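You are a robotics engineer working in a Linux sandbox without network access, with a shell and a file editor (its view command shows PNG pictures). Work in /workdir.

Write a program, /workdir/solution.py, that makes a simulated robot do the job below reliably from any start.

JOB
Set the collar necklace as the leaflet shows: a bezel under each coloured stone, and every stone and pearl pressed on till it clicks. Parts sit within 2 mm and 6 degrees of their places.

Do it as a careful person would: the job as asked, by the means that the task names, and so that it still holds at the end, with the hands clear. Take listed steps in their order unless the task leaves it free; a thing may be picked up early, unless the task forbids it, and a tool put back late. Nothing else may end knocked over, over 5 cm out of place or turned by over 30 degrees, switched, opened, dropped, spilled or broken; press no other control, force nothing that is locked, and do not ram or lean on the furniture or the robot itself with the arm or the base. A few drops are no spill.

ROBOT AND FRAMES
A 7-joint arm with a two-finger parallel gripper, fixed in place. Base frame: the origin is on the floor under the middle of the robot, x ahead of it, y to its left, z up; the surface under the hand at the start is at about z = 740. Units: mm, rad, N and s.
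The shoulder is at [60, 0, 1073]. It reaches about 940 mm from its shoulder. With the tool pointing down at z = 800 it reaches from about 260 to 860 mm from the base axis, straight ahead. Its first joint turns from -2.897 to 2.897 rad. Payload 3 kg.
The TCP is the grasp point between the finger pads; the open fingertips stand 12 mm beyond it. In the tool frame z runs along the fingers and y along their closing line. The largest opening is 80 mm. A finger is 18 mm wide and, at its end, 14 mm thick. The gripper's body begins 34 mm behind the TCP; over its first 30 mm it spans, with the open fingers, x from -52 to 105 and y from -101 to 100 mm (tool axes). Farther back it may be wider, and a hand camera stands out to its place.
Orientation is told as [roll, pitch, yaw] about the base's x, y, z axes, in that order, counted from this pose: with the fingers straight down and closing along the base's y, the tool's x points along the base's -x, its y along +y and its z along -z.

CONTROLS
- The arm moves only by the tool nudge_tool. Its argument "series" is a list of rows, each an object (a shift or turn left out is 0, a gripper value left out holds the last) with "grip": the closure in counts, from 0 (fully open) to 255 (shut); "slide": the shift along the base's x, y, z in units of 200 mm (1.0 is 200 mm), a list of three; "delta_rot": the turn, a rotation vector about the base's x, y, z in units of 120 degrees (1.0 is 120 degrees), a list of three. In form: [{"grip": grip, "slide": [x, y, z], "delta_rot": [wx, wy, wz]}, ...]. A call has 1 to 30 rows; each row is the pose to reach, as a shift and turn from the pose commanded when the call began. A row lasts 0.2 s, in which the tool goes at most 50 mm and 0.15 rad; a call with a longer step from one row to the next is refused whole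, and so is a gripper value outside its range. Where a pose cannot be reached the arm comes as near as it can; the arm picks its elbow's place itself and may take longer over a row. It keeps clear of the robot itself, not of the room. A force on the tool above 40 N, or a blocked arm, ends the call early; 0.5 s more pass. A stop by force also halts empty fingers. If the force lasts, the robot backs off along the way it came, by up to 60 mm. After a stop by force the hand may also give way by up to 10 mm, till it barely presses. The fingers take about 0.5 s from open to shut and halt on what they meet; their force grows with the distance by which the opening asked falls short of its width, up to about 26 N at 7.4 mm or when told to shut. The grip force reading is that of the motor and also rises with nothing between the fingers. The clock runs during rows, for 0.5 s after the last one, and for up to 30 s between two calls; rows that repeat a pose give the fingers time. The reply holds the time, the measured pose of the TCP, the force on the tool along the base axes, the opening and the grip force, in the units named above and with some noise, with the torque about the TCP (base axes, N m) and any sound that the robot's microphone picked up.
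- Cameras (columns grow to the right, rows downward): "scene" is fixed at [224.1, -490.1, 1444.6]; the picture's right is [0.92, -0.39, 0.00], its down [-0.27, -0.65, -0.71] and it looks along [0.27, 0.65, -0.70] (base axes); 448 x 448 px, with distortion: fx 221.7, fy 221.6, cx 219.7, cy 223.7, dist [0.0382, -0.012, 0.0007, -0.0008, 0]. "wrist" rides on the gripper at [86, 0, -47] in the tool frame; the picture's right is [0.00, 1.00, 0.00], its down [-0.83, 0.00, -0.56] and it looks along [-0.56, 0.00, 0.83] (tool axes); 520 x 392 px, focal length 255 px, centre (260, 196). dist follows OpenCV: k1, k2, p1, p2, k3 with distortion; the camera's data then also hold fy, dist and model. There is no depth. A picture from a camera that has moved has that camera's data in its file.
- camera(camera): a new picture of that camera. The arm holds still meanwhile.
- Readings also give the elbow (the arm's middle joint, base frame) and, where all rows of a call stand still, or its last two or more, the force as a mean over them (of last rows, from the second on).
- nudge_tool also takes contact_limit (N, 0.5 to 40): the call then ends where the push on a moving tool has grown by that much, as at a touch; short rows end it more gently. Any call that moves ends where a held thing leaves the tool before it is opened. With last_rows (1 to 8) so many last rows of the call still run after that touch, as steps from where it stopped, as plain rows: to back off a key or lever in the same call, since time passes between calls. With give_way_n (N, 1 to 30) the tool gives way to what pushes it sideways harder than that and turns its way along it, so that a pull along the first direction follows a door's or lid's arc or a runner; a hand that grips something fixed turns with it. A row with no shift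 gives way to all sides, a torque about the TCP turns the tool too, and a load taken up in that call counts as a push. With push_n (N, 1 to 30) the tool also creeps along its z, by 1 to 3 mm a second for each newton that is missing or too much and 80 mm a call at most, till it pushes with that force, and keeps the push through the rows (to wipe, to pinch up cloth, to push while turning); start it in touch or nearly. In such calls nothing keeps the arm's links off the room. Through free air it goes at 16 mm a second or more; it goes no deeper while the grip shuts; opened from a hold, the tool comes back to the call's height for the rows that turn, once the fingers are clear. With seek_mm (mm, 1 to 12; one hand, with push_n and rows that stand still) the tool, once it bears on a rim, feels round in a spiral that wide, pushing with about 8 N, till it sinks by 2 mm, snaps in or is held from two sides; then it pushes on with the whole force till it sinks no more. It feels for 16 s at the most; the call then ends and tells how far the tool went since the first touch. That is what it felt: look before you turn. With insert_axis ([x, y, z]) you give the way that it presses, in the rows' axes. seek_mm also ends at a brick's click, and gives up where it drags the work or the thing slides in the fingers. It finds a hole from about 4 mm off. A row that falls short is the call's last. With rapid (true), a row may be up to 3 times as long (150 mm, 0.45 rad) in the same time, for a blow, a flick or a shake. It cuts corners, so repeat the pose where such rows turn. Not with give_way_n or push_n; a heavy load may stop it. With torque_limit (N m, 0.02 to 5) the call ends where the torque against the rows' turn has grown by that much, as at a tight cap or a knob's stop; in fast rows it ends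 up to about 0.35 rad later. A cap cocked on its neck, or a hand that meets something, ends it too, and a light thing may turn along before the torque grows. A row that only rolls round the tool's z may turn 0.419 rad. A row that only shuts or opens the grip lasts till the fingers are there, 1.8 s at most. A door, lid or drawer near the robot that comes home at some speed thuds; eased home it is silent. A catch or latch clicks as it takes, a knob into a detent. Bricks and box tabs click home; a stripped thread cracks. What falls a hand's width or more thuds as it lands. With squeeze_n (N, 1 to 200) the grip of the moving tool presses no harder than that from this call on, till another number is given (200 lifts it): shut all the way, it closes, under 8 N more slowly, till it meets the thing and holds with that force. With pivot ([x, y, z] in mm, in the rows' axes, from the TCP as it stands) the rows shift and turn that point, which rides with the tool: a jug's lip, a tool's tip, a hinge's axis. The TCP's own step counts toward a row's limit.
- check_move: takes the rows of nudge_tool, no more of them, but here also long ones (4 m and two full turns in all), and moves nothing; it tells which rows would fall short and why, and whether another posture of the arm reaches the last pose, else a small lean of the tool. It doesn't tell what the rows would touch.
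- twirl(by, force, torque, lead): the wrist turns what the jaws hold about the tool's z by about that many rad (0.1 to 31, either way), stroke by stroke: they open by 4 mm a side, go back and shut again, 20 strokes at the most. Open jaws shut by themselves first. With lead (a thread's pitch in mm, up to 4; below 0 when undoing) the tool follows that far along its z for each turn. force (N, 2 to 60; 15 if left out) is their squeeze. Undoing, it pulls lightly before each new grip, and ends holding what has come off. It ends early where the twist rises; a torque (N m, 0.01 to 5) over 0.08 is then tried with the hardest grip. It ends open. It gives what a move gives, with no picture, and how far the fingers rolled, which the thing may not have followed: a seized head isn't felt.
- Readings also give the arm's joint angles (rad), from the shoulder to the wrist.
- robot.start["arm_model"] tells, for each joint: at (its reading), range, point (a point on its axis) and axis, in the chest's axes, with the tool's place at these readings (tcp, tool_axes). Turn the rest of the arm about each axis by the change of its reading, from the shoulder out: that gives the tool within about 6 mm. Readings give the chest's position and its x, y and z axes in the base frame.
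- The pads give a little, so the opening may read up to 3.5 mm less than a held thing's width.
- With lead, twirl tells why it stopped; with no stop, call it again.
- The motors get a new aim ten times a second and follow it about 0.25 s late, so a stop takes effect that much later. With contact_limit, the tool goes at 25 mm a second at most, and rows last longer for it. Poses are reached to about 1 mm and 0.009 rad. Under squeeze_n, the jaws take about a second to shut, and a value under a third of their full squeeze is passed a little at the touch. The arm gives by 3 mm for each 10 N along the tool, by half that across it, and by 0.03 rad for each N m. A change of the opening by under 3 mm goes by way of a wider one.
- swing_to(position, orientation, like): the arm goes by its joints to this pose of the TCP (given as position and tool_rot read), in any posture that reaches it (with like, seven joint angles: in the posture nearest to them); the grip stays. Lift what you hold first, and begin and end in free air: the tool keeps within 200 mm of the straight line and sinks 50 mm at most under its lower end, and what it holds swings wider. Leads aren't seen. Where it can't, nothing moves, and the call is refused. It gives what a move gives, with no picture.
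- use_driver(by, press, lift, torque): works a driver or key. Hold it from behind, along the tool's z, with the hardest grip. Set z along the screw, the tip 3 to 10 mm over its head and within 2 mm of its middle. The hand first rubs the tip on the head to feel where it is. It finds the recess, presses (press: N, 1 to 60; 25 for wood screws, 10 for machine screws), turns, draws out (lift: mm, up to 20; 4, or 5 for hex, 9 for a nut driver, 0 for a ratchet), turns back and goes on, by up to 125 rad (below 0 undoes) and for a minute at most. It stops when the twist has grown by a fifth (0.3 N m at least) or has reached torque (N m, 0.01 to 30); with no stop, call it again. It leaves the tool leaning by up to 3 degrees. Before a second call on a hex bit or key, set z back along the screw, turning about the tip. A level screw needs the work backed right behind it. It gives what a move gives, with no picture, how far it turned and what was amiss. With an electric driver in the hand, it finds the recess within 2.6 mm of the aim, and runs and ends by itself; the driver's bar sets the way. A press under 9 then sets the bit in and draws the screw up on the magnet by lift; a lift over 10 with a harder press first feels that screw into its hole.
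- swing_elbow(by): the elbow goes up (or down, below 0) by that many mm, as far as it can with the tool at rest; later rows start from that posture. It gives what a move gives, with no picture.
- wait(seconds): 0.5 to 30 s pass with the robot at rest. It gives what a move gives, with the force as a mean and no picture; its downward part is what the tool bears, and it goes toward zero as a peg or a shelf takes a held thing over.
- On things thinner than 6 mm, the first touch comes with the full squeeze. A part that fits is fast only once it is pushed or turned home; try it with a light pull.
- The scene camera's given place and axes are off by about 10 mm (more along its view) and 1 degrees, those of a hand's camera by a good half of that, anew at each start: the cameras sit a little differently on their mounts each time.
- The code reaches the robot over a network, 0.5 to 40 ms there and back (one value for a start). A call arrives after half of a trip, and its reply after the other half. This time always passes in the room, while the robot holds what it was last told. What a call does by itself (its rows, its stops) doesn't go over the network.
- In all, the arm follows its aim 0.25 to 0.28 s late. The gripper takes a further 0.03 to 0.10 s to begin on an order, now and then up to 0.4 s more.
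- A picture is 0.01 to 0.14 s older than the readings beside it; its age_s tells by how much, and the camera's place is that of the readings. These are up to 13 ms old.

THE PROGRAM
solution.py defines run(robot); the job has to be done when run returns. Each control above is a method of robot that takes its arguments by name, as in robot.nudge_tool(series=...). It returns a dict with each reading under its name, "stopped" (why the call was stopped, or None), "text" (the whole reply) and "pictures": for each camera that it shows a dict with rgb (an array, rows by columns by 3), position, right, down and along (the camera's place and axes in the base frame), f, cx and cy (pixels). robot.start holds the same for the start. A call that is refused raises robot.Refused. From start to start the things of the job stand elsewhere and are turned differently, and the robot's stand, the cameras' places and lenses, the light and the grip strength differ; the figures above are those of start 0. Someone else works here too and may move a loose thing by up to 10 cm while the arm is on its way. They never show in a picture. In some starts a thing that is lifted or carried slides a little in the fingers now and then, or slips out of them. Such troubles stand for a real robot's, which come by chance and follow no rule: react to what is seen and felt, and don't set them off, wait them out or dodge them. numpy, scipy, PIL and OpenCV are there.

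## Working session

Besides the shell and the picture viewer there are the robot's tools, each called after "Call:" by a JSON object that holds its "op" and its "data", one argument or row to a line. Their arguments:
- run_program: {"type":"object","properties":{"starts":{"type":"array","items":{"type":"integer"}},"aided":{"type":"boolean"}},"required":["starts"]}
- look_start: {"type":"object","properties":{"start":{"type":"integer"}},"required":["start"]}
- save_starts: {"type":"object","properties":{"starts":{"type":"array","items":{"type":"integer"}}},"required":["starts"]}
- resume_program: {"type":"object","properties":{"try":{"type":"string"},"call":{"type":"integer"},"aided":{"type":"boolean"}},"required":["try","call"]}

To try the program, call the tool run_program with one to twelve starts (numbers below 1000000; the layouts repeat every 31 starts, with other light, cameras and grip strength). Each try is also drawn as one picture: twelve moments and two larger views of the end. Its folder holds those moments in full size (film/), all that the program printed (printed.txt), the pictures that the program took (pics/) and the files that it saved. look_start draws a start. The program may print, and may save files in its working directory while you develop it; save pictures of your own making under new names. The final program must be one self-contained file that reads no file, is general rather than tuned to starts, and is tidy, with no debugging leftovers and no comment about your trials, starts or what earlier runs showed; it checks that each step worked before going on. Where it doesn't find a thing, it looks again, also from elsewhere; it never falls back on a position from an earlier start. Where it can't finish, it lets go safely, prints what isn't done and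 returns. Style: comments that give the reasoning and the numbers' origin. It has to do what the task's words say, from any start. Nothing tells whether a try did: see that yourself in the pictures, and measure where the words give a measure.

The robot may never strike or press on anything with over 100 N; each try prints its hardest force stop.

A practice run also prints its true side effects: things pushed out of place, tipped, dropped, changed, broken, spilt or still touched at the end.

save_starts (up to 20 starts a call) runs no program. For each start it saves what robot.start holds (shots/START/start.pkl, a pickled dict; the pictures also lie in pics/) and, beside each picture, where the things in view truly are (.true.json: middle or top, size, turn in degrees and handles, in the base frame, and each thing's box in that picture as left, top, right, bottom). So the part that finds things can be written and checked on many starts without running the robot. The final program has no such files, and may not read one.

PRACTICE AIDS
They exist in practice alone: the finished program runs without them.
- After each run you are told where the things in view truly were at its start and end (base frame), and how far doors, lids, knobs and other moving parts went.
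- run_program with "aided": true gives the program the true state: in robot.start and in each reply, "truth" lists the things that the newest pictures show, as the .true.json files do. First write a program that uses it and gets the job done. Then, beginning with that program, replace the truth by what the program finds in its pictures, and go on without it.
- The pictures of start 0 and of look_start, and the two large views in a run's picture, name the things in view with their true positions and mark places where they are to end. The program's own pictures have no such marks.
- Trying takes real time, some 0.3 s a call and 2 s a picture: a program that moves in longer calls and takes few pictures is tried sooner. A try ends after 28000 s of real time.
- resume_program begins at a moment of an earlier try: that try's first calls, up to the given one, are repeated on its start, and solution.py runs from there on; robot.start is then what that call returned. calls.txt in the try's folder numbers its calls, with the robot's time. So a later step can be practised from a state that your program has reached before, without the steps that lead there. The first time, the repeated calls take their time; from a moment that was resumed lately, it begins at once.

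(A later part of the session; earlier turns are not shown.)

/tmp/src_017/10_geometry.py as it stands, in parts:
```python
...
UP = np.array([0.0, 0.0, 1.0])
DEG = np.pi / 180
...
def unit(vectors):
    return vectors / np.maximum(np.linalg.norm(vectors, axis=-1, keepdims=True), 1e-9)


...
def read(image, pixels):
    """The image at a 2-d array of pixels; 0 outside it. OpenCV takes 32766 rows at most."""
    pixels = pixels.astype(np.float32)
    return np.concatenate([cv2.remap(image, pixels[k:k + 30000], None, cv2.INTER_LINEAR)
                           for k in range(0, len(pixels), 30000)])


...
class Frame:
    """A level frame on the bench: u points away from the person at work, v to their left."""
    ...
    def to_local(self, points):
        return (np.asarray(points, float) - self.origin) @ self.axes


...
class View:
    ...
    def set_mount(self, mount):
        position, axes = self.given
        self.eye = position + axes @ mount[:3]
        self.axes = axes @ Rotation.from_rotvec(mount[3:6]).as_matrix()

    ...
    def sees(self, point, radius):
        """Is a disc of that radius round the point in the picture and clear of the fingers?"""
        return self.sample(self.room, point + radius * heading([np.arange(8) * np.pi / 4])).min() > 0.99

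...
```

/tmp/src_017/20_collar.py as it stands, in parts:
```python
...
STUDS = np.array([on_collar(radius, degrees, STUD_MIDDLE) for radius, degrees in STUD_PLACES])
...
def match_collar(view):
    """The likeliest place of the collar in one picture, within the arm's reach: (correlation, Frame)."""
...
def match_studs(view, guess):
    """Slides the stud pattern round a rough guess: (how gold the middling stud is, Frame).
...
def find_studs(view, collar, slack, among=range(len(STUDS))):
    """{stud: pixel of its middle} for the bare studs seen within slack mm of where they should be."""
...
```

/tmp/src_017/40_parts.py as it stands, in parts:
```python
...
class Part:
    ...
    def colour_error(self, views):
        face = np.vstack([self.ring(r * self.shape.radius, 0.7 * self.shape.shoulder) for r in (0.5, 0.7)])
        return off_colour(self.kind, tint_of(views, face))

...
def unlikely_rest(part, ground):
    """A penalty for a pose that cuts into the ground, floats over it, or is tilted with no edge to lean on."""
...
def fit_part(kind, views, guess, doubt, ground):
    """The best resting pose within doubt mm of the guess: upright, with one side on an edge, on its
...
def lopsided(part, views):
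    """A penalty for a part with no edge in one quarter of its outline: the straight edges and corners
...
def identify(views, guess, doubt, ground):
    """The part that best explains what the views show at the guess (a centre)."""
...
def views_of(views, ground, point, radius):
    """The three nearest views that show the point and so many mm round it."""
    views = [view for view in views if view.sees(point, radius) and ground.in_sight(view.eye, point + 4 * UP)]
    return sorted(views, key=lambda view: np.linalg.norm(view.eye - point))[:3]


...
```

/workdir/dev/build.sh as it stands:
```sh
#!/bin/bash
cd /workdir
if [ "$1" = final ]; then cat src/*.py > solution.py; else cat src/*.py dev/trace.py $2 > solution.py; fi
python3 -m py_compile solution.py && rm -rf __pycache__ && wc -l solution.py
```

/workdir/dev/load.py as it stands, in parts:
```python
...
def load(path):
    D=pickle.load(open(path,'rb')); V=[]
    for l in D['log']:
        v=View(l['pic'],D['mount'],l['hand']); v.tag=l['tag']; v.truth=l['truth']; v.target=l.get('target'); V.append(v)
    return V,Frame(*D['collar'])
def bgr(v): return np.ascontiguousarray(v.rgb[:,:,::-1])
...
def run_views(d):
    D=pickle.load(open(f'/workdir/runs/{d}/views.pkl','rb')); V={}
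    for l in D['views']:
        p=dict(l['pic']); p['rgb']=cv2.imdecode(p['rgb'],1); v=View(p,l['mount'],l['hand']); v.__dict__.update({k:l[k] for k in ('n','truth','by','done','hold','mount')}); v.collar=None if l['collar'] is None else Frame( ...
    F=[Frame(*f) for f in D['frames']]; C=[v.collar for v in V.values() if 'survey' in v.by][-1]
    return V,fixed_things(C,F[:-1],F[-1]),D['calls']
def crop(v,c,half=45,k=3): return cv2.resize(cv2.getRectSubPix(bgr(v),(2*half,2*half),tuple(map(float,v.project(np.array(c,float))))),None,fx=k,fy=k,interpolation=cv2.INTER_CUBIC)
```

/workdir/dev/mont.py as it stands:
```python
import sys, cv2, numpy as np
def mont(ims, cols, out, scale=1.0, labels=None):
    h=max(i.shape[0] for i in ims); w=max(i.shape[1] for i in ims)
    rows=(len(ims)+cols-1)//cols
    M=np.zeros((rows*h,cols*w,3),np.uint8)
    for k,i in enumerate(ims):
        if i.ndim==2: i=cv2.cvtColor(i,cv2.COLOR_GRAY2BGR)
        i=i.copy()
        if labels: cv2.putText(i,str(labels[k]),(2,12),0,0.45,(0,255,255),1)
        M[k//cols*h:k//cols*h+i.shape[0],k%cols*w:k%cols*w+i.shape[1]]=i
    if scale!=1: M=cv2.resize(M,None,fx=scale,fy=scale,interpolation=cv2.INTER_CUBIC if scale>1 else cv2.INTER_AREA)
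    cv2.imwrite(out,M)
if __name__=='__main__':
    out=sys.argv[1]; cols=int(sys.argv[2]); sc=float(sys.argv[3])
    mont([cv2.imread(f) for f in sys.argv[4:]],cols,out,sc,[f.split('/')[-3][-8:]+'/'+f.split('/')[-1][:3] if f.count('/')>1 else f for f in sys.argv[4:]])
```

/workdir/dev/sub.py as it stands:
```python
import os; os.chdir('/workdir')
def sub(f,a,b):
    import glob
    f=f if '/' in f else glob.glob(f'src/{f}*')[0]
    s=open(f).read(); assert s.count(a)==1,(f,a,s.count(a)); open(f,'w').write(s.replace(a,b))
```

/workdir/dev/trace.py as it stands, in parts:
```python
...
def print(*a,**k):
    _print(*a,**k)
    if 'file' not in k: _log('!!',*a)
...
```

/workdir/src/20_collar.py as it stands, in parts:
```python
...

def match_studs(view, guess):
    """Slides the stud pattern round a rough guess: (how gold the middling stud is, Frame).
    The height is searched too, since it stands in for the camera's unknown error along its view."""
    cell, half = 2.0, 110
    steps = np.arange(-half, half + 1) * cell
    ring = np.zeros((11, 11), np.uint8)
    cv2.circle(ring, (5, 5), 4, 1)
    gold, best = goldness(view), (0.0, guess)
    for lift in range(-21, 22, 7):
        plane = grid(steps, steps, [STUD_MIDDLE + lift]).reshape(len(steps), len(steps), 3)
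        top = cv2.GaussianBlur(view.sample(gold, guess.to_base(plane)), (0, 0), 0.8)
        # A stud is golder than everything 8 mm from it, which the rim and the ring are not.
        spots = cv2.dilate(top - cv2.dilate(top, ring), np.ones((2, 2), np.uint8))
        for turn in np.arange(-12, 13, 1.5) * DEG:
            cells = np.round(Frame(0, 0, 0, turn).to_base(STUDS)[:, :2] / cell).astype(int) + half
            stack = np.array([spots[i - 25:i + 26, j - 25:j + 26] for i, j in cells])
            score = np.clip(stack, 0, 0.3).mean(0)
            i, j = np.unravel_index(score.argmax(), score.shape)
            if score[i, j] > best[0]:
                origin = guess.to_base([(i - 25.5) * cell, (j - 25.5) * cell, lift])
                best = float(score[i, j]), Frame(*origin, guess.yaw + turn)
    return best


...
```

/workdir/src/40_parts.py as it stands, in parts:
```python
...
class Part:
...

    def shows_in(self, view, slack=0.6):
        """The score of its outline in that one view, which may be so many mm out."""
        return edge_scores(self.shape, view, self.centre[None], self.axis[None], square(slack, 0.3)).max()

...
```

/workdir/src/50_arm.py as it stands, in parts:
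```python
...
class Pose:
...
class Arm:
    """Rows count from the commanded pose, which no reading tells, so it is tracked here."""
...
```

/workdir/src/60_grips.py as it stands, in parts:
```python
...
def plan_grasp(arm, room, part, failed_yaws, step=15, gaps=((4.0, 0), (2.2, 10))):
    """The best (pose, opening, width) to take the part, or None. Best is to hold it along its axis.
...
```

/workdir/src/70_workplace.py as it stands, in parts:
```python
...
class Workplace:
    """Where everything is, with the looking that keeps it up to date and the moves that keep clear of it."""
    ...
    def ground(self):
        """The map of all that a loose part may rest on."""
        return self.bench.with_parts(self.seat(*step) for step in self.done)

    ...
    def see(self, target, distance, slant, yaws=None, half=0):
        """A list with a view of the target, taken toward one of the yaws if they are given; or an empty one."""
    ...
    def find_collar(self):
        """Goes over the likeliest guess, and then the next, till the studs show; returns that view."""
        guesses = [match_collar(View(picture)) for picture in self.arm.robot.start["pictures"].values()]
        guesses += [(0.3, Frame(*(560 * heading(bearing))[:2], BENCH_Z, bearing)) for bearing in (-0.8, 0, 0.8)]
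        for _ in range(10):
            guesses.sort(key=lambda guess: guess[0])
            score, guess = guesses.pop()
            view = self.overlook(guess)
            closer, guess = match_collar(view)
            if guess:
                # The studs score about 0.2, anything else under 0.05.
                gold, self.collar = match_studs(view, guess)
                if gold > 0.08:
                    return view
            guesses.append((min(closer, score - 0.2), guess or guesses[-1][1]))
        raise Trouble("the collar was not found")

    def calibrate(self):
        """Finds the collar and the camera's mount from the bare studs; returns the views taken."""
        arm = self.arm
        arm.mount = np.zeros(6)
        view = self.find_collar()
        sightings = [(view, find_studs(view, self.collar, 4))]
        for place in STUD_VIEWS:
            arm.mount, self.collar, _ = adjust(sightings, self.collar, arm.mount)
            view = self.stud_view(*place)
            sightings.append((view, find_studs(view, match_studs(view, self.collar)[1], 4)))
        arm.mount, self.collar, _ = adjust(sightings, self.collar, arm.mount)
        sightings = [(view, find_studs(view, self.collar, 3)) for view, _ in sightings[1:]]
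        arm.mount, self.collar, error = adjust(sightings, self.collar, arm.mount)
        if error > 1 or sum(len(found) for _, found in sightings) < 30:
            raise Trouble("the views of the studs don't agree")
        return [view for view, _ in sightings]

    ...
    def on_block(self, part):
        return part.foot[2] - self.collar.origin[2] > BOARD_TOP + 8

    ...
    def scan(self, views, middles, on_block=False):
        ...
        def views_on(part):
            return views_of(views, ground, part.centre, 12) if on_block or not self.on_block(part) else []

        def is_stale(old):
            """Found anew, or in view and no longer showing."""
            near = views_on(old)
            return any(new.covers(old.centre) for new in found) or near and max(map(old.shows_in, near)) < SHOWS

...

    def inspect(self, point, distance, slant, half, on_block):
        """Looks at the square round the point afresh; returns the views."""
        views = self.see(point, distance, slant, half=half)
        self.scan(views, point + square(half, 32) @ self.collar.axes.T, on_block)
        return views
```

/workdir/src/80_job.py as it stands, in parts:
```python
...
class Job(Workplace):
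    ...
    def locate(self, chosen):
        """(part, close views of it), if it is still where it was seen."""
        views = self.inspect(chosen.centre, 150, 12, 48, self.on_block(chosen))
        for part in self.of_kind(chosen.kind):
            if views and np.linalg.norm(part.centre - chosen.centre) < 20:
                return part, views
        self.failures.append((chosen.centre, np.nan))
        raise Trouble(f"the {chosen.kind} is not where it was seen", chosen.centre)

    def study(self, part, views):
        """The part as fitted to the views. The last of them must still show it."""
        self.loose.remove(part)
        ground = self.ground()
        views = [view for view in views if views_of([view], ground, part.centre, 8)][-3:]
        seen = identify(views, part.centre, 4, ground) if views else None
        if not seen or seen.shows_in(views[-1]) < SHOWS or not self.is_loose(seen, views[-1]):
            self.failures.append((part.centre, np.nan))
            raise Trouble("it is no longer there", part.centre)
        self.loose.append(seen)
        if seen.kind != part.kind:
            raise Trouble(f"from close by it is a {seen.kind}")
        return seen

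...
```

Call:
{"op": "run_program", "data": {
  "starts": [39,43,32],
  "aided": true
}}

```text
start 39: the program ran to its end; ended at 2296 s after 1092 calls; force stops 0; side effects: none; picture: runs/017_start39/film.png
truly, at the start (base frame, mm): bezel middle [638.0, -59.0, 750.0], turned -55.0 degrees; bezel middle [721.0, -64.0, 750.0], turned 113.0 degrees; bezel middle [711.0, 378.0, 748.0], turned 162.0 degrees; bezel middle [775.0, 422.0, 744.0], turned -46.0 degrees; bezel middle [532.0, -205.0, 750.0], turned 163.0 degrees; snap stone middle [467.0, 391.0, 749.0], turned -81.0 degrees; snap stone middle [687.0, 492.0, 755.0], turned -21.0 degrees; snap stone middle [547.0, 449.0, 755.0], turned -114.0 degrees; large snap stone middle [558.0, -319.0, 749.0], turned 63.0 degrees; snap stone middle [649.0, -128.0, 755.0], turned 93.0 degrees; snap stone middle [727.0, 539.0, 749.0], turned -164.0 degrees; snap stone middle [481.0, -125.0, 749.0], turned -96.0 degrees; snap pearl middle [478.0, -75.0, 747.0], turned 36.0 degrees; snap pearl middle [567.0, 332.0, 753.0], turned -32.0 degrees; snap pearl middle [486.0, 545.0, 747.0], turned 98.0 degrees; snap pearl middle [610.0, 450.0, 753.0], turned 170.0 degrees
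truly, at the end (base frame, mm): bezel middle [536.0, 153.0, 770.0], turned -164.0 degrees; bezel middle [557.0, 189.0, 770.0], turned 108.0 degrees; bezel middle [590.0, 215.0, 770.0], turned -123.0 degrees; large bezel middle [601.0, -31.0, 755.0], turned 25.0 degrees; bezel middle [537.0, 72.0, 770.0], turned 165.0 degrees; bezel middle [559.0, 36.0, 770.0], turned -43.0 degrees; bezel middle [594.0, 12.0, 770.0], turned 113.0 degrees; snap stone middle [593.0, 13.0, 778.0], turned -80.0 degrees; snap stone middle [559.0, 37.0, 778.0], turned -34.0 degrees; snap stone middle [536.0, 72.0, 778.0], turned -115.0 degrees; large snap stone middle [558.0, -319.0, 749.0], turned 63.0 degrees; snap stone middle [535.0, 154.0, 778.0], turned 170.0 degrees; snap stone middle [557.0, 189.0, 778.0], turned -163.0 degrees; snap stone middle [590.0, 215.0, 778.0], turned -97.0 degrees; snap pearl middle [564.0, 90.0, 776.0], turned 38.0 degrees; snap pearl middle [592.0, 178.0, 776.0], turned 80.0 degrees
large gold bezel for stud 3: the part slipped out of the fingers
large gold bezel for stud 3: from close by it is a orange stone
large gold bezel for stud 3: none was found
large gold bezel for stud 3: none was found
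large gold bezel for stud 3: from close by it is a orange stone
large gold bezel for stud 3: none was found
large gold bezel for stud 3: none was found
large gold bezel for stud 3: none was found
large gold bezel for stud 3: none was found
large gold bezel for stud 3: none was found
large gold bezel for stud 3: none was found
large gold bezel for stud 3: the large gold bezel is not where it was seen
gold bezel for stud 5: the part slipped out of the fingers
silver bezel for stud 0: it is no longer there
silver bezel for stud 0: the part slipped out of the fingers
silver bezel for stud 2: the part slipped out of the fingers
silver bezel for stud 6: the part slipped out of the fingers
teal stone for stud 2: the part slipped out of the fingers
teal stone for stud 4: the part slipped out of the fingers
teal stone for stud 4: the fingers can't take it where it lies
teal stone for stud 4: it doesn't go on
orange stone for stud 1: the part slipped out of the fingers
orange stone for stud 1: the fingers can't take it where it lies
purple stone for stud 6: the part slipped out of the fingers
purple stone for stud 6: the fingers can't take it where it lies
pearl for stud 8: the part slipped out of the fingers
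pearl for stud 8: it doesn't go on
pearl for stud 10: the part slipped out of the fingers
pearl for stud 10: the fingers can't take it where it lies
pearl for stud 10: it is no longer there
pearl for stud 10: it is no longer there
Not done: large gold bezel on stud 3.
Not done: red stone on stud 3.
16 of 18 parts are set.
wall 4292 sim 2296.3

start 43: the program ran to its end; ended at 1115 s after 607 calls; force stops 0; side effects: none; picture: runs/017_start43/film.png
truly, at the start (base frame, mm): bezel middle [641.0, 387.0, 744.0], turned -126.0 degrees; bezel middle [748.0, 312.0, 744.0], turned -28.0 degrees; bezel middle [299.0, 749.0, 744.0], turned -75.0 degrees; large bezel middle [472.0, 211.0, 747.0], turned 128.0 degrees; bezel middle [693.0, 259.0, 750.0], turned 72.0 degrees; bezel middle [83.0, 648.0, 748.0], turned -170.0 degrees; bezel middle [759.0, 205.0, 744.0], turned 127.0 degrees; snap stone middle [137.0, 666.0, 755.0], turned 138.0 degrees; snap stone middle [197.0, 726.0, 755.0], turned 129.0 degrees; snap stone middle [182.0, 627.0, 755.0], turned -175.0 degrees; large snap stone middle [665.0, 198.0, 755.0], turned -2.0 degrees; snap stone middle [376.0, 276.0, 749.0], turned -60.0 degrees; snap stone middle [83.0, 573.0, 749.0], turned -100.0 degrees; snap stone middle [724.0, 79.0, 749.0], turned 156.0 degrees; snap pearl middle [597.0, 355.0, 753.0], turned 117.0 degrees; bead board middle [597.0, 255.0, 743.0], turned -46.0 degrees
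truly, at the end (base frame, mm): bezel middle [481.0, 357.0, 770.0], turned 174.0 degrees; bezel middle [331.0, 458.0, 770.0], turned -29.0 degrees; bezel middle [337.0, 500.0, 770.0], turned 4.0 degrees; large bezel middle [365.0, 383.0, 770.0], turned 128.0 degrees; bezel middle [399.0, 360.0, 770.0], turned 48.0 degrees; bezel middle [440.0, 351.0, 770.0], turned 107.0 degrees; bezel middle [340.0, 418.0, 770.0], turned 48.0 degrees; snap stone middle [336.0, 499.0, 778.0], turned 138.0 degrees; snap stone middle [330.0, 458.0, 778.0], turned 139.0 degrees; snap stone middle [340.0, 417.0, 778.0], turned -144.0 degrees; large snap stone middle [364.0, 383.0, 779.0], turned -4.0 degrees; snap stone middle [399.0, 360.0, 778.0], turned -106.0 degrees; snap stone middle [439.0, 351.0, 778.0], turned 43.0 degrees; snap stone middle [481.0, 358.0, 778.0], turned 154.0 degrees; snap pearl middle [405.0, 392.0, 776.0], turned 117.0 degrees; snap pearl middle [372.0, 425.0, 776.0], turned 99.0 degrees
gold bezel for stud 5: the part slipped out of the fingers
gold bezel for stud 5: the fingers can't take it where it lies
silver bezel for stud 0: the part slipped out of the fingers
red stone for stud 3: the part slipped out of the fingers
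red stone for stud 3: the fingers can't take it where it lies
teal stone for stud 2: the part slipped out of the fingers
orange stone for stud 1: the part slipped out of the fingers
orange stone for stud 1: the fingers can't take it where it lies
orange stone for stud 1: the part slipped out of the fingers
pearl for stud 7: the part slipped out of the fingers
pearl for stud 8: the part slipped out of the fingers
pearl for stud 9: the part slipped out of the fingers
pearl for stud 10: the fingers can't take it where it lies
18 of 18 parts are set.
wall 2004 sim 1114.6

start 32: the program ran to its end; ended at 2038 s after 1058 calls; force stops 0; side effects: none; picture: runs/017_start32/film.png
truly, at the start (base frame, mm): bezel middle [512.0, -321.0, 744.0], turned 23.0 degrees; bezel middle [604.0, -61.0, 749.0], turned 79.0 degrees; bezel middle [383.0, 398.0, 747.0], turned 133.0 degrees; large bezel middle [603.0, -322.0, 744.0], turned 88.0 degrees; bezel middle [365.0, -178.0, 744.0], turned 38.0 degrees; bezel middle [572.0, 291.0, 750.0], turned 9.0 degrees; bezel middle [641.0, -240.0, 744.0], turned 96.0 degrees; snap stone middle [652.0, 388.0, 749.0], turned -172.0 degrees; snap stone middle [605.0, 558.0, 749.0], turned 100.0 degrees; snap stone middle [593.0, 391.0, 755.0], turned -73.0 degrees; large snap stone middle [368.0, -252.0, 749.0], turned 58.0 degrees; snap stone middle [480.0, -187.0, 755.0], turned -175.0 degrees; snap stone middle [657.0, 534.0, 749.0], turned -96.0 degrees; snap stone middle [539.0, -185.0, 755.0], turned -70.0 degrees; snap pearl middle [553.0, -67.0, 753.0], turned -108.0 degrees; snap pearl middle [383.0, 329.0, 747.0], turned -46.0 degrees
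truly, at the end (base frame, mm): bezel middle [437.0, 72.0, 770.0], turned 103.0 degrees; bezel middle [459.0, 36.0, 770.0], turned 58.0 degrees; bezel middle [418.0, 346.0, 750.0], turned -121.0 degrees; large bezel middle [429.0, 112.0, 770.0], turned -86.0 degrees; bezel middle [494.0, 12.0, 770.0], turned -21.0 degrees; bezel middle [457.0, 189.0, 770.0], turned -20.0 degrees; bezel middle [435.0, 154.0, 770.0], turned 178.0 degrees; snap stone middle [494.0, 12.0, 778.0], turned -171.0 degrees; snap stone middle [460.0, 37.0, 778.0], turned 90.0 degrees; snap stone middle [435.0, 153.0, 778.0], turned -63.0 degrees; large snap stone middle [428.0, 112.0, 779.0], turned 60.0 degrees; snap stone middle [437.0, 71.0, 778.0], turned 145.0 degrees; snap stone middle [457.0, 189.0, 778.0], turned -126.0 degrees; snap stone middle [539.0, -186.0, 755.0], turned -71.0 degrees; snap pearl middle [464.0, 90.0, 776.0], turned 121.0 degrees; snap pearl middle [494.0, 49.0, 776.0], turned 3.0 degrees
large gold bezel for stud 3: it doesn't lie flat on the plate
large gold bezel for stud 3: the fingers met something on the way down
gold bezel for stud 1: the part slipped out of the fingers
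gold bezel for stud 1: the fingers can't take it where it lies
gold bezel for stud 5: the part slipped out of the fingers
gold bezel for stud 5: the fingers can't take it where it lies
silver bezel for stud 0: the part slipped out of the fingers
silver bezel for stud 4: the part slipped out of the fingers
silver bezel for stud 6: none was found
silver bezel for stud 6: the silver bezel is not where it was seen
silver bezel for stud 6: the silver bezel is not where it was seen
silver bezel for stud 6: the silver bezel is not where it was seen
silver bezel for stud 6: none was found
silver bezel for stud 6: none was found
silver bezel for stud 6: the silver bezel is not where it was seen
silver bezel for stud 6: none was found
silver bezel for stud 6: none was found
silver bezel for stud 6: the silver bezel is not where it was seen
silver bezel for stud 6: the silver bezel is not where it was seen
silver bezel for stud 6: none was found
red stone for stud 3: the bezel doesn't show on its stud
teal stone for stud 4: the part slipped out of the fingers
orange stone for stud 1: the bezel doesn't show on its stud
pearl for stud 7: the part slipped out of the fingers
pearl for stud 7: the pearl is not where it was seen
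pearl for stud 8: the part slipped out of the fingers
pearl for stud 8: the fingers can't take it where it lies
pearl for stud 9: the part slipped out of the fingers
Not done: silver bezel on stud 6.
Not done: purple stone on stud 6.
16 of 18 parts are set.
wall 3812 sim 2037.7
```

```bash
cd /workdir; grep -n "calibrated\|board\|survey" runs/017_start32/log.txt | head -8 | cut -c1-120; grep -m22 "^\[[^]]*\]      " runs/017_start32/log.txt | grep -i "silver\|gold" | cut -c15-150; grep -B2 -A3 "silver bezel is not where" runs/017_start32/log.txt | grep inspect | cut -c1-200 | head -8; grep -B3 "doesn't lie flat" runs/017_start32/log.txt | cut -c1-220
```

```text
1:[  14   21.2] calibrated [ 2.3  0.6 -6.6] [539.51 114.86 740.03] 21.88
3:[  34   44.4] board [-74.0, -269.0, 0.0] 0.03
4:[  34   44.4] board [58.0, 271.0, 0.0] 0.03
5:[  34   44.4] survey 13 cpu 40
106:[ 147  270.6] board [-44.0, -274.2, 0.0] 0.09
107:[ 147  270.6] board [-36.7, 275.7, 0.0] 0.12
108:[ 147  270.6] survey 18 cpu 71
298:[ 357  670.5] board [-46.0, -274.3, 0.0] 0.1
     gold bezel [95.7, 151.6, 10.0] tilt 2 sc 0.52 TRUE bezel d=[0.2, -0.2, -0.0] tilt=0 z=[746.0, 753.0]
     gold bezel [-4.9, -186.5, 9.5] tilt 0 sc 0.29 TRUE bezel d=[-0.5, -1.0, -0.5] tilt=19 z=[739.0, 759.0]
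     large gold bezel [-103.1, -428.8, 3.5] tilt 0 sc 0.77 TRUE large bezel d=[-0.6, -0.5, 0.5] tilt=0 z=[740.0, 747.0]
     silver bezel [-188.0, -395.1, 3.5] tilt 0 sc 0.83 TRUE bezel d=[-0.3, 0.8, 0.5] tilt=0 z=[740.0, 747.0]
     silver bezel [-40.7, 321.1, 9.4] tilt 28 sc 0.40 TRUE bezel d=[0.9, 0.3, -2.5] tilt=13 z=[739.0, 755.0]
     silver bezel [-38.4, -367.4, 10.0] tilt 2 sc 0.36 TRUE bezel d=[0.2, 0.3, -6.1] tilt=0 z=[740.0, 747.0]
     gold bezel [-48.2, -100.4, 30.3] tilt 3 sc 0.44 TRUE bezel d=[-0.3, -0.8, -0.3] tilt=0 z=[766.0, 774.0]
     gold bezel [60.9, -175.7, 8.5] tilt 23 sc 0.28 TRUE bezel d=[0.6, -0.9, 0.5] tilt=19 z=[739.0, 759.0]
     large gold bezel [-103.6, -40.9, 29.9] tilt 5 sc 0.47 TRUE large bezel d=[-0.2, -0.5, 0.1] tilt=0 z=[766.0, 774.0]
[ 360  703.5]   inspect [61.8, -177.8, 8.0] 150 1 cpu 1.5 [('gold bezel', 0.6, 16), ('silver bezel', 0.23, 14)]
[ 362  706.3]   inspect [103.9, -172.4, 6.6] 150 1 cpu 1.1 [('gold bezel', 0.58, 23)]
[ 365  709.5]   inspect [103.9, -172.4, 0.0] 250 1 cpu 5.4 [('pearl', 0.95, 5), ('gold bezel', 0.57, 12)]
[ 367  716.6]   inspect [60.8, -176.1, 6.1] 150 1 cpu 1.9 [('gold bezel', 0.54, 16), ('silver bezel', 0.21, 4)]
[ 369  719.9]   inspect [104.8, -170.9, 4.4] 150 1 cpu 1.0 [('gold bezel', 0.68, 21)]
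[ 372  723.1]   inspect [104.8, -170.9, 0.0] 250 1 cpu 4.6 [('pearl', 0.95, 3), ('gold bezel', 0.55, 12)]
[ 374  729.2]   inspect [60.9, -176.5, 6.3] 150 1 cpu 2.1 [('gold bezel', 0.52, 16), ('silver bezel', 0.25, 5)]
[ 376  732.7]   inspect [104.4, -172.9, 4.6] 150 1 cpu 1.1 [('gold bezel', 0.61, 21)]
[  50  106.0]   pressed True off [-0.2, -1.4, 2.1] [-112.6, -1.3, 41.5] yaw -89 lean -1 TRUE large bezel d=[-1.1, -0.2, 1.5] tilt=1 z=[767.0, 776.0]
[  53  108.4]   flat False [0.4, -0.7, 2.5] large gold bezel [-111.6, -0.8, 31.9] tilt 9 sc 0.50 TRUE large bezel d=[-0.4, 0.5, 1.1] tilt=1 z=[769.0, 777.0]
[  55  112.3]   flat False [0.6, -0.3, 2.5] large gold bezel [-111.3, -0.5, 32.0] tilt 9 sc 0.53 TRUE large bezel d=[-0.7, 0.1, 1.0] tilt=1 z=[769.0, 777.0]
[  55  112.3] !! large gold bezel for stud 3: it doesn't lie flat on the plate
```

```bash
cd /workdir; cat > /tmp/b.py <<'E'
exec(open('/workdir/dev/load.py').read())
import re
d='017_start32'; V,G,_=run_views(d); c=np.array([418.,346,750]); print(V[max(V)].collar.to_local(c))
L=[v for v in V.values() if v.sees(c,15) and any(np.linalg.norm(np.array(t['centre'])-c)<4 for t in v.truth)]
L.sort(key=lambda v:np.linalg.norm(v.eye-c)); print([(v.n,round(np.linalg.norm(v.eye-c))) for v in L][:12],[t for t in L[0].truth if np.linalg.norm(np.array(t['centre'])-c)<4])
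ims=[crop(v,c,45,3) for v in L[:3]]
for n in [int(x) for x in re.findall(r'\[ *(\d+) [^\n]*show on its',open(f'/workdir/runs/{d}/log.txt').read())]:
    v=V[n]; ims.append(cv2.resize(crop(v,v.hand[0]-40*UP,90,3),(270,270)))
V,G,_=run_views('017_start39'); c=np.array([601.,-31,755]); print(V[max(V)].collar.to_local(c))
L=[v for v in V.values() if v.sees(c,15) and any(np.linalg.norm(np.array(t['centre'])-c)<4 for t in v.truth)]
print([(v.n,round(np.linalg.norm(v.eye-c))) for v in L][:9],[t for t in L[0].truth if np.linalg.norm(np.array(t['centre'])-c)<4])
ims+=[crop(v,c,45,3) for v in L[:5]]
mont(ims,5,'/workdir/view/p.png')
E
python3 /tmp/b.py
```

```text
[-113.89879665  234.11762881    9.97010036]
[(1024, 111), (660, 130), (875, 145), (658, 160), (863, 160), (873, 164), (1022, 164), (861, 167), (986, 176), (975, 188), (957, 189), (984, 190)] [{'name': 'bezel', 'centre': [418.0, 346.0, 750.0], 'size': [28.0, 27.0, 8.0], 'yaw': -121.0, 'tilt': 0, 'foot_top_z': [746.0, 753.0]}]
[ -41.17593024 -145.13629032   15.03089786]
[(659, 292), (661, 233), (663, 198), (670, 237), (672, 196), (674, 196), (700, 319), (755, 259), (767, 290)] [{'name': 'large bezel', 'centre': [601.0, -31.0, 755.0], 'size': [34.0, 32.0, 8.0], 'yaw': 25.0, 'tilt': 49, 'foot_top_z': [735.0, 775.0]}]
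```

View /workdir/view/p.png

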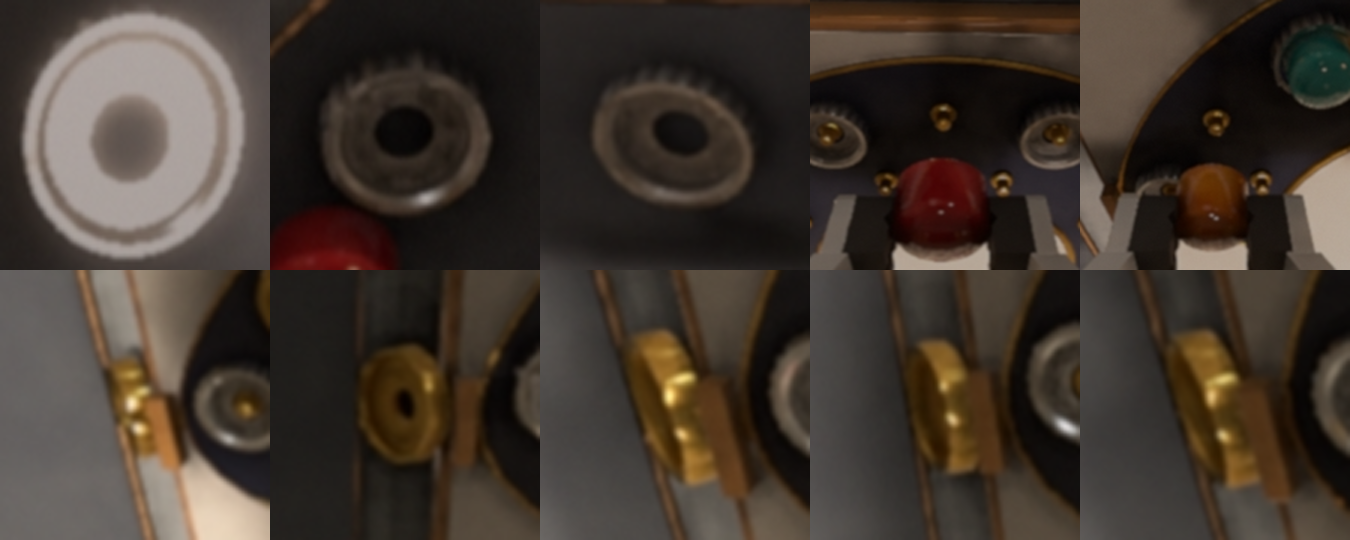

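```bash
cd /workdir; cat > /tmp/b.py <<'E'
exec(open('/workdir/dev/load.py').read())
d='017_start32'; V,G,_=run_views(d); true=V[max(V)].collar
print([ (n,v.by[-3:-1]) for n,v in V.items() if n<16], true.origin.round(), round(true.yaw/DEG,1))
v=V[min(V)]; v.set_mount(np.zeros(6)); sc,g=match_collar(v); print(sc,g.origin,g.yaw/DEG); t0=time.time(); s,f=match_studs(v,g); print(s,f.origin,f.yaw/DEG,time.time()-t0)
s,f=match_studs(v,Frame(*g.origin,true.yaw)); print(s,f.origin,f.yaw/DEG)
cv2.imwrite('/workdir/view/p.png',bgr(v))
for d in sorted(os.path.basename(p) for p in glob.glob('/workdir/runs/01[123567]_start*')):
    V,G,_=run_views(d); C=[v for v in V.values() if 'survey' in v.by][0].collar
    v=[v for v in V.values() if 'find_collar' in v.by][-1]; v.set_mount(np.zeros(6)); sc,g=match_collar(v)
    print(d[9:],round((g.yaw-C.yaw)/DEG),round(np.linalg.norm(g.origin-C.origin)),round(sc,2),end=' | ')
E
python3 /tmp/b.py
```

```text
[(2, ['find_collar', 'overlook']), (4, ['calibrate', 'stud_view']), (6, ['calibrate', 'stud_view']), (8, ['calibrate', 'stud_view']), (10, ['calibrate', 'stud_view']), (12, ['calibrate', 'stud_view']), (14, ['calibrate', 'stud_view'])] [540. 116. 740.] 2.0
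0.7236390709877014 [540. 110. 740.] 14.999999999999998
0.09505950659513474 [539.29289322 108.77525513 733.        ] 20.999999999999996 0.07511782646179199
0.16069024801254272 [538.96570968 110.96449133 733.        ] 0.4999999999999999
0 -1 6 0.8 | 1 0 9 0.68 | 12 0 10 0.79 | 14 0 5 0.85 | 15 0 8 0.85 | 2 0 6 0.78 | 3 0 10 0.78 | 4 0 5 0.71 | 5 0 3 0.84 | 6 0 1 0.72 | 8 0 6 0.77 | 9 0 6 0.75 | 1 0 9 0.68 | 12 0 10 0.79 | 14 0 4 0.85 | 3 0 10 0.78 | 8 0 6 0.77 | 9 0 6 0.75 | 12 0 10 0.79 | 14 0 4 0.85 | 3 0 11 0.78 | 5 0 3 0.85 | 7 0 9 0.8 | 8 0 6 0.77 | 33 0 11 0.75 | 36 0 3 0.82 | 38 0 2 0.8 | 45 0 4 0.8 | 33 -1 11 0.75 | 36 0 3 0.82 | 45 0 4 0.8 | 32 -7 5 0.72 | 39 0 6 0.74 | 43 0 10 0.77 | 
```

View /workdir/view/p.png

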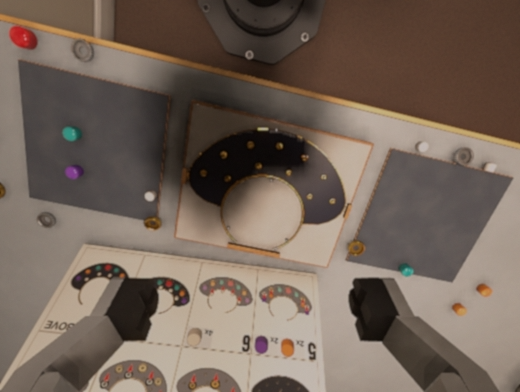

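```bash
cd /workdir; cat > /tmp/e.py <<'E'
exec(open('/workdir/dev/sub.py').read())
sub('20','''def match_studs(view, guess):
    """Slides the stud pattern round a rough guess: (how gold the middling stud is, Frame).
    The height is searched too, since it stands in for the camera's unknown error along its view."""''','''def match_studs(view, guess, degrees):
    """Slides the stud pattern round a rough guess and turns it by up to so many degrees: (how gold the
    mean stud is, Frame). The height is searched too; it stands in for the camera's error along its view."""''')
sub('20','np.arange(-12, 13, 1.5) * DEG','np.arange(-degrees, degrees + 1, 1.5) * DEG')
sub('70','''                # The studs score about 0.2, anything else under 0.05.
                gold, self.collar = match_studs(view, guess)
''','''                # A shadow across the collar turns the guess, so the search spans two studs to either side.
                gold, self.collar = match_studs(view, guess, 45)
                # The studs score about 0.2, anything else under 0.05.
''')
sub('70','match_studs(view, self.collar)[1]','match_studs(view, self.collar, 6)[1]')
sub('70','''        if error > 1 or sum(len(found) for _, found in sightings) < 30:
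''','''        # The outer row alone would fit just as well when turned by one stud.
        seen = [stud for _, found in sightings for stud in found]
        if error > 1 or len(seen) < 30 or len(set(seen)) < len(STUDS) - 1:
''')
E
python3 /tmp/e.py; cat > /tmp/b.py <<'E'
exec(open('/workdir/dev/load.py').read())
for d in sorted(os.path.basename(p) for p in glob.glob('/workdir/runs/01[1357]_start*')):
    V,G,_=run_views(d); C=V[max(V)].collar
    v=[v for v in V.values() if 'find_collar' in v.by][-1]; v.set_mount(np.zeros(6)); sc,g=match_collar(v); s,f=match_studs(v,g,45)
    S=[w for w in V.values() if w.by[-2]=='calibrate']; M=V[max(V)].mount
    for w in S: w.set_mount(M)
    C0=[w for w in V.values() if 'survey' in w.by][0].collar
    seen=[k for w in S for k in find_studs(w,C0,3)]
    print(d[9:],round((f.yaw-C.yaw)/DEG),round(s,2),len(seen),len(set(seen)),end=' | ')
print()
V,G,_=run_views('017_start39'); c=np.array([601.,-31,755]); v=V[661]; W=Workplace(None); W.bench=G; W.collar,W.done=v.collar,v.done; g=W.ground()
for ns in ([661],[663],[661,663],[670],[672],[670,672,674]):
    vs=[V[n] for n in ns]
    for kind in ('large gold bezel','orange stone'):
        p=fit_part(kind,vs,c,4,g); print(ns,kind,W.collar.to_local(p.centre).round(),(p.axis@W.collar.axes).round(2),round(p.score,2),'rest',unlikely_rest(p,g),'col',round(p.colour_error(vs),2),'lop',round(lopsided(p,vs),2))
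E
python3 /tmp/b.py; grep -m12 -A0 "inspect\|study\|!!" runs/017_start39/log.txt | cut -c1-170
```

```text
0 -1 0.24 0 0 | 1 0 0.16 0 0 | 12 0 0.21 0 0 | 14 0 0.16 0 0 | 15 0 0.18 0 0 | 2 0 0.24 0 0 | 3 0 0.17 0 0 | 4 0 0.18 0 0 | 5 0 0.21 0 0 | 6 1 0.21 0 0 | 8 0 0.24 0 0 | 9 0 0.22 0 0 | 12 -1 0.24 0 0 | 14 -1 0.15 0 0 | 3 0 0.17 0 0 | 5 -1 0.22 0 0 | 7 -1 0.21 0 0 | 8 0 0.23 0 0 | 33 -1 0.2 0 0 | 36 -2 0.17 0 0 | 38 -1 0.22 0 0 | 45 -1 0.17 0 0 | 32 -2 0.16 0 0 | 39 -1 0.16 0 0 | 43 -1 0.27 0 0 | 
[661] large gold bezel [ -41. -147.   16.] [-0.09 -0.86  0.49] 0.41 rest 0.0 col 0.0 lop 0.06
[661] orange stone [ -41. -145.   10.] [ 0.01 -1.    0.  ] 0.24 rest 0.0 col 0.0 lop 0.31
[663] large gold bezel [ -45. -142.   48.] [-0.04 -0.87  0.5 ] -0.07 rest 0.15 col 0.58 lop 0.48
[663] orange stone [ -42. -148.   12.] [ 0.32 -0.9   0.3 ] 0.15 rest 0.0 col 0.16 lop 0.92
[661, 663] large gold bezel [ -41. -147.   16.] [ 0.04 -0.95  0.32] 0.2 rest 0.0 col 0.0 lop 0.08
[661, 663] orange stone [ -42. -148.   42.] [0. 0. 1.] 0.08 rest 0.0 col 0.08 lop 0.35
[670] large gold bezel [ -39. -150.   14.] [-0.02 -0.72  0.69] 0.29 rest 0.0 col 0.0 lop 0.3
[670] orange stone [ -46. -148.   10.] [-0.42 -0.91 -0.02] 0.21 rest 0.0 col 0.15 lop 0.5
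[672] large gold bezel [ -40. -146.   17.] [ 0.08 -0.96  0.25] 0.18 rest 0.0 col 0.0 lop 0.45
[672] orange stone [ -43. -148.   12.] [ 0.32 -0.9   0.3 ] 0.22 rest 0.0 col 0.16 lop 0.94
[670, 672, 674] large gold bezel [ -39. -152.   15.] [-0.01 -0.88  0.47] 0.15 rest 0.0 col 0.0 lop 0.22
[670, 672, 674] orange stone [ -45. -149.   10.] [-0.02  0.86 -0.51] 0.12 rest 0.0 col 0.14 lop 0.65
[  36   76.9]   inspect [67.3, -383.3, 5.2] 150 1 cpu 1.5 [('silver bezel', 1.07, 5), ('large gold bezel', 0.86, 0)]
--
[  38   80.5]   study large gold bezel [66.3, -383.4, 7.4] tilt 14 sc 0.73 TRUE large bezel d=[-0.2, 0.2, -0.4] tilt=12 z=[739.0, 755.0] 2
--
[  43   91.7] !! large gold bezel for stud 3: the part slipped out of the fingers
[  46   96.4]   inspect [-91.4, -42.1, 0.0] 250 1 cpu 9.3 []
[  48  107.5]   inspect [-21.2, -195.4, 0.0] 250 1 cpu 5.4 [('silver bezel', 0.65, 31), ('silver bezel', 0.62, 17), ('teal stone', 0.66, 4), ('large gold bezel', 0.5, 64)
--
[  50  114.2]   inspect [-37.7, -145.5, 22.3] 150 1 cpu 2.3 [('silver bezel', 0.99, 2), ('large gold bezel', 0.36, 61)]
--
[  52  120.3] !! large gold bezel for stud 3: from close by it is a orange stone
--
[  55  126.3]   inspect [-40.3, -141.2, 41.5] 150 1 cpu 7.9 [('silver bezel', 0.87, 5), ('gold bezel', 0.33, 59)]
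[  57  137.3]   inspect [49.4, 376.8, 14.7] 150 1 cpu 0.9 [('orange stone', 0.66, 3), ('orange stone', 0.64, 1)]
[  59  139.7]   inspect [89.2, 423.8, 8.7] 150 1 cpu 0.5 [('orange stone', 0.66, 3), ('orange stone', 0.63, 1)]
--
[  85  173.2] !! large gold bezel for stud 3: none was found
--
[  88  205.9]   inspect [-38.2, -143.1, 15.4] 150 1 cpu 2.9 [('silver bezel', 0.88, 4), ('orange stone', 0.27, 1)]
```

```bash
cd /workdir; cat > /tmp/e.py <<'E'
exec(open('/workdir/dev/sub.py').read())
sub('40','''    def shows_in(self, view, slack=0.6):''','''    def is_edge_on(self, eye):
        """Is it a bezel that shows little of its circles from there?"""
        return self.shape.is_bezel and abs(unit(eye - self.centre) @ self.axis) < 0.6

    def shows_in(self, view, slack=0.6):''')
sub('70','''    def inspect(self, point, distance, slant, half, on_block):
        """Looks at the square round the point afresh; returns the views."""
        views = self.see(point, distance, slant, half=half)
''','''    def inspect(self, point, distance, slant, half, on_block, yaws=None):
        """Looks at the square round the point afresh; returns the views."""
        views = self.see(point, distance, slant, yaws, half)
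''')
sub('70','''            near = views_on(old)
''','''            near = [view for view in views_on(old) if not old.is_edge_on(view.eye)]
''')
sub('80','''        views = self.inspect(chosen.centre, 150, 12, 48, self.on_block(chosen))
''','''        slant, yaws = 12, None
        if chosen.is_edge_on(chosen.centre + UP + 0.2 * unit(chosen.axis * [-1, -1, 0])):
            # It leans steeply on something, and is best seen from the side that it faces.
            slant, yaws = 40, [np.arctan2(-chosen.axis[1], -chosen.axis[0]) + np.pi * (chosen.axis[2] < 0)]
        views = self.inspect(chosen.centre, 150, slant, 48, self.on_block(chosen), yaws)
''')
sub('80','''        if chosen.is_edge_on(chosen.centre + UP + 0.2 * unit(chosen.axis * [-1, -1, 0])):
''','''        if chosen.shape.is_bezel and abs(chosen.axis[2]) < 0.75:
''')
sub('80','''        views = [view for view in views if views_of([view], ground, part.centre, 8)][-3:]
''','''        views = [view for view in views if views_of([view], ground, part.centre, 8)]
        views = ([view for view in views if not part.is_edge_on(view.eye)] or views)[-3:]
''')
E
python3 /tmp/e.py; cat > /tmp/b.py <<'E'
exec(open('/workdir/dev/load.py').read())
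slants=[]
for d in sorted(os.path.basename(p) for p in glob.glob('/workdir/runs/01[1357]_start*')):
    V,G,_=run_views(d)
    S=[w for w in V.values() if 'calibrate' in w.by and 'stud_view' in w.by]; M=V[max(V)].mount
    for w in S: w.set_mount(M)
    C0=[w for w in V.values() if 'survey' in w.by][0].collar
    seen=[k for w in S for k in find_studs(w,C0,3)]
    print(d[9:],len(seen),len(set(seen)),end=' | ')
    for w in V.values():
        if 'hover' in w.by:
            T=[t for t in w.truth if 'bezel' in t['name'] and t['tilt']<30 and np.linalg.norm(np.array(t['centre'])[:2]-w.hand[0][:2])<15]
            if T: slants.append(unit(w.eye-np.array(T[0]['centre']))[2])
print(np.percentile(slants,[0,2,10,50]).round(2))
V,G,_=run_views('017_start39'); c=np.array([601.,-31,755]); v=V[661]; W=Workplace(None); W.bench=G; W.collar,W.done=v.collar,[]; g=W.ground()
p=identify([v],c,4,g); a=Arm.__new__(Arm); a.shoulder=np.array([60.,0,1073]); a.aim=Pose(v.hand[0],v.collar.yaw)
r=plan_grasp(a,g,p,[]); print(p.kind,p.score,p.tilt/DEG,r and (v.collar.to_local(r[0].position),(r[0].yaw-v.collar.yaw)/DEG,r[0].lean/DEG,r[1:]))
E
python3 /tmp/b.py
```

```text
0 64 11 | 1 63 11 | 12 64 11 | 14 64 11 | 15 63 11 | 2 64 11 | 3 64 11 | 4 61 11 | 5 64 11 | 6 62 11 | 8 64 11 | 9 63 11 | 12 63 11 | 14 63 11 | 3 63 11 | 5 66 11 | 7 65 11 | 8 64 11 | 33 62 11 | 36 65 11 | 38 64 11 | 45 64 11 | 32 32 6 | 39 63 11 | 43 64 11 | [0.52 0.58 0.7  0.78]
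large gold bezel 0.34743893574700413 60.430542494048765 (array([ -40.72241721, -154.3391154 ,   21.41387078]), 90.0, 20.800000000000043, (np.float64(41.49068354831601), np.float64(33.49068354831601)))
```

```bash
cd /workdir; sed -i 's/@ self.axis) < 0.6$/@ self.axis) < 0.45/' src/40_parts.py; grep -n "< 0.45" src/40_parts.py; dev/build.sh; cat dev/final.py
```

```text
62:        return self.shape.is_bezel and abs(unit(eye - self.centre) @ self.axis) < 0.45
1805 solution.py
exec(open('/workdir/dev/load.py').read())
import sys
for d in sys.argv[1:]:
    D=pickle.load(open(f'/workdir/runs/{d}/views.pkl','rb'))
    last={}
    for l in D['views']:
        if l['collar'] is None or not l['truth']: continue
        C=Frame(*l['collar'])
        for t in l['truth']:
            if not('snap' in t['name'] or 'bezel' in t['name']): continue
            p=C.to_local(t['centre']); k=np.linalg.norm(STUDS[:,:2]-p[:2],axis=1); s=k.argmin()
            isb='bezel' in t['name']
            if k[s]<6 and p[2]<45 and any(st[1]==s and KINDS[st[0]][0].is_bezel==isb for st in l['done']):
                last.setdefault((int(s),isb),[]).append((l['n'],t['tilt'],t['foot_top_z'][0],round(k[s],1)))
    print(d)
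    print('  bez',[ (s,'%d>%d'%(v[0][1],v[-1][1]),'%d>%d'%(v[0][2]-700,v[-1][2]-700),v[-1][3]) for (s,b),v in sorted(last.items()) if b])
    print('  snp',[ (s,v[-1][1],int(v[-1][2]-700),v[-1][3]) for (s,b),v in sorted(last.items()) if not b])
```

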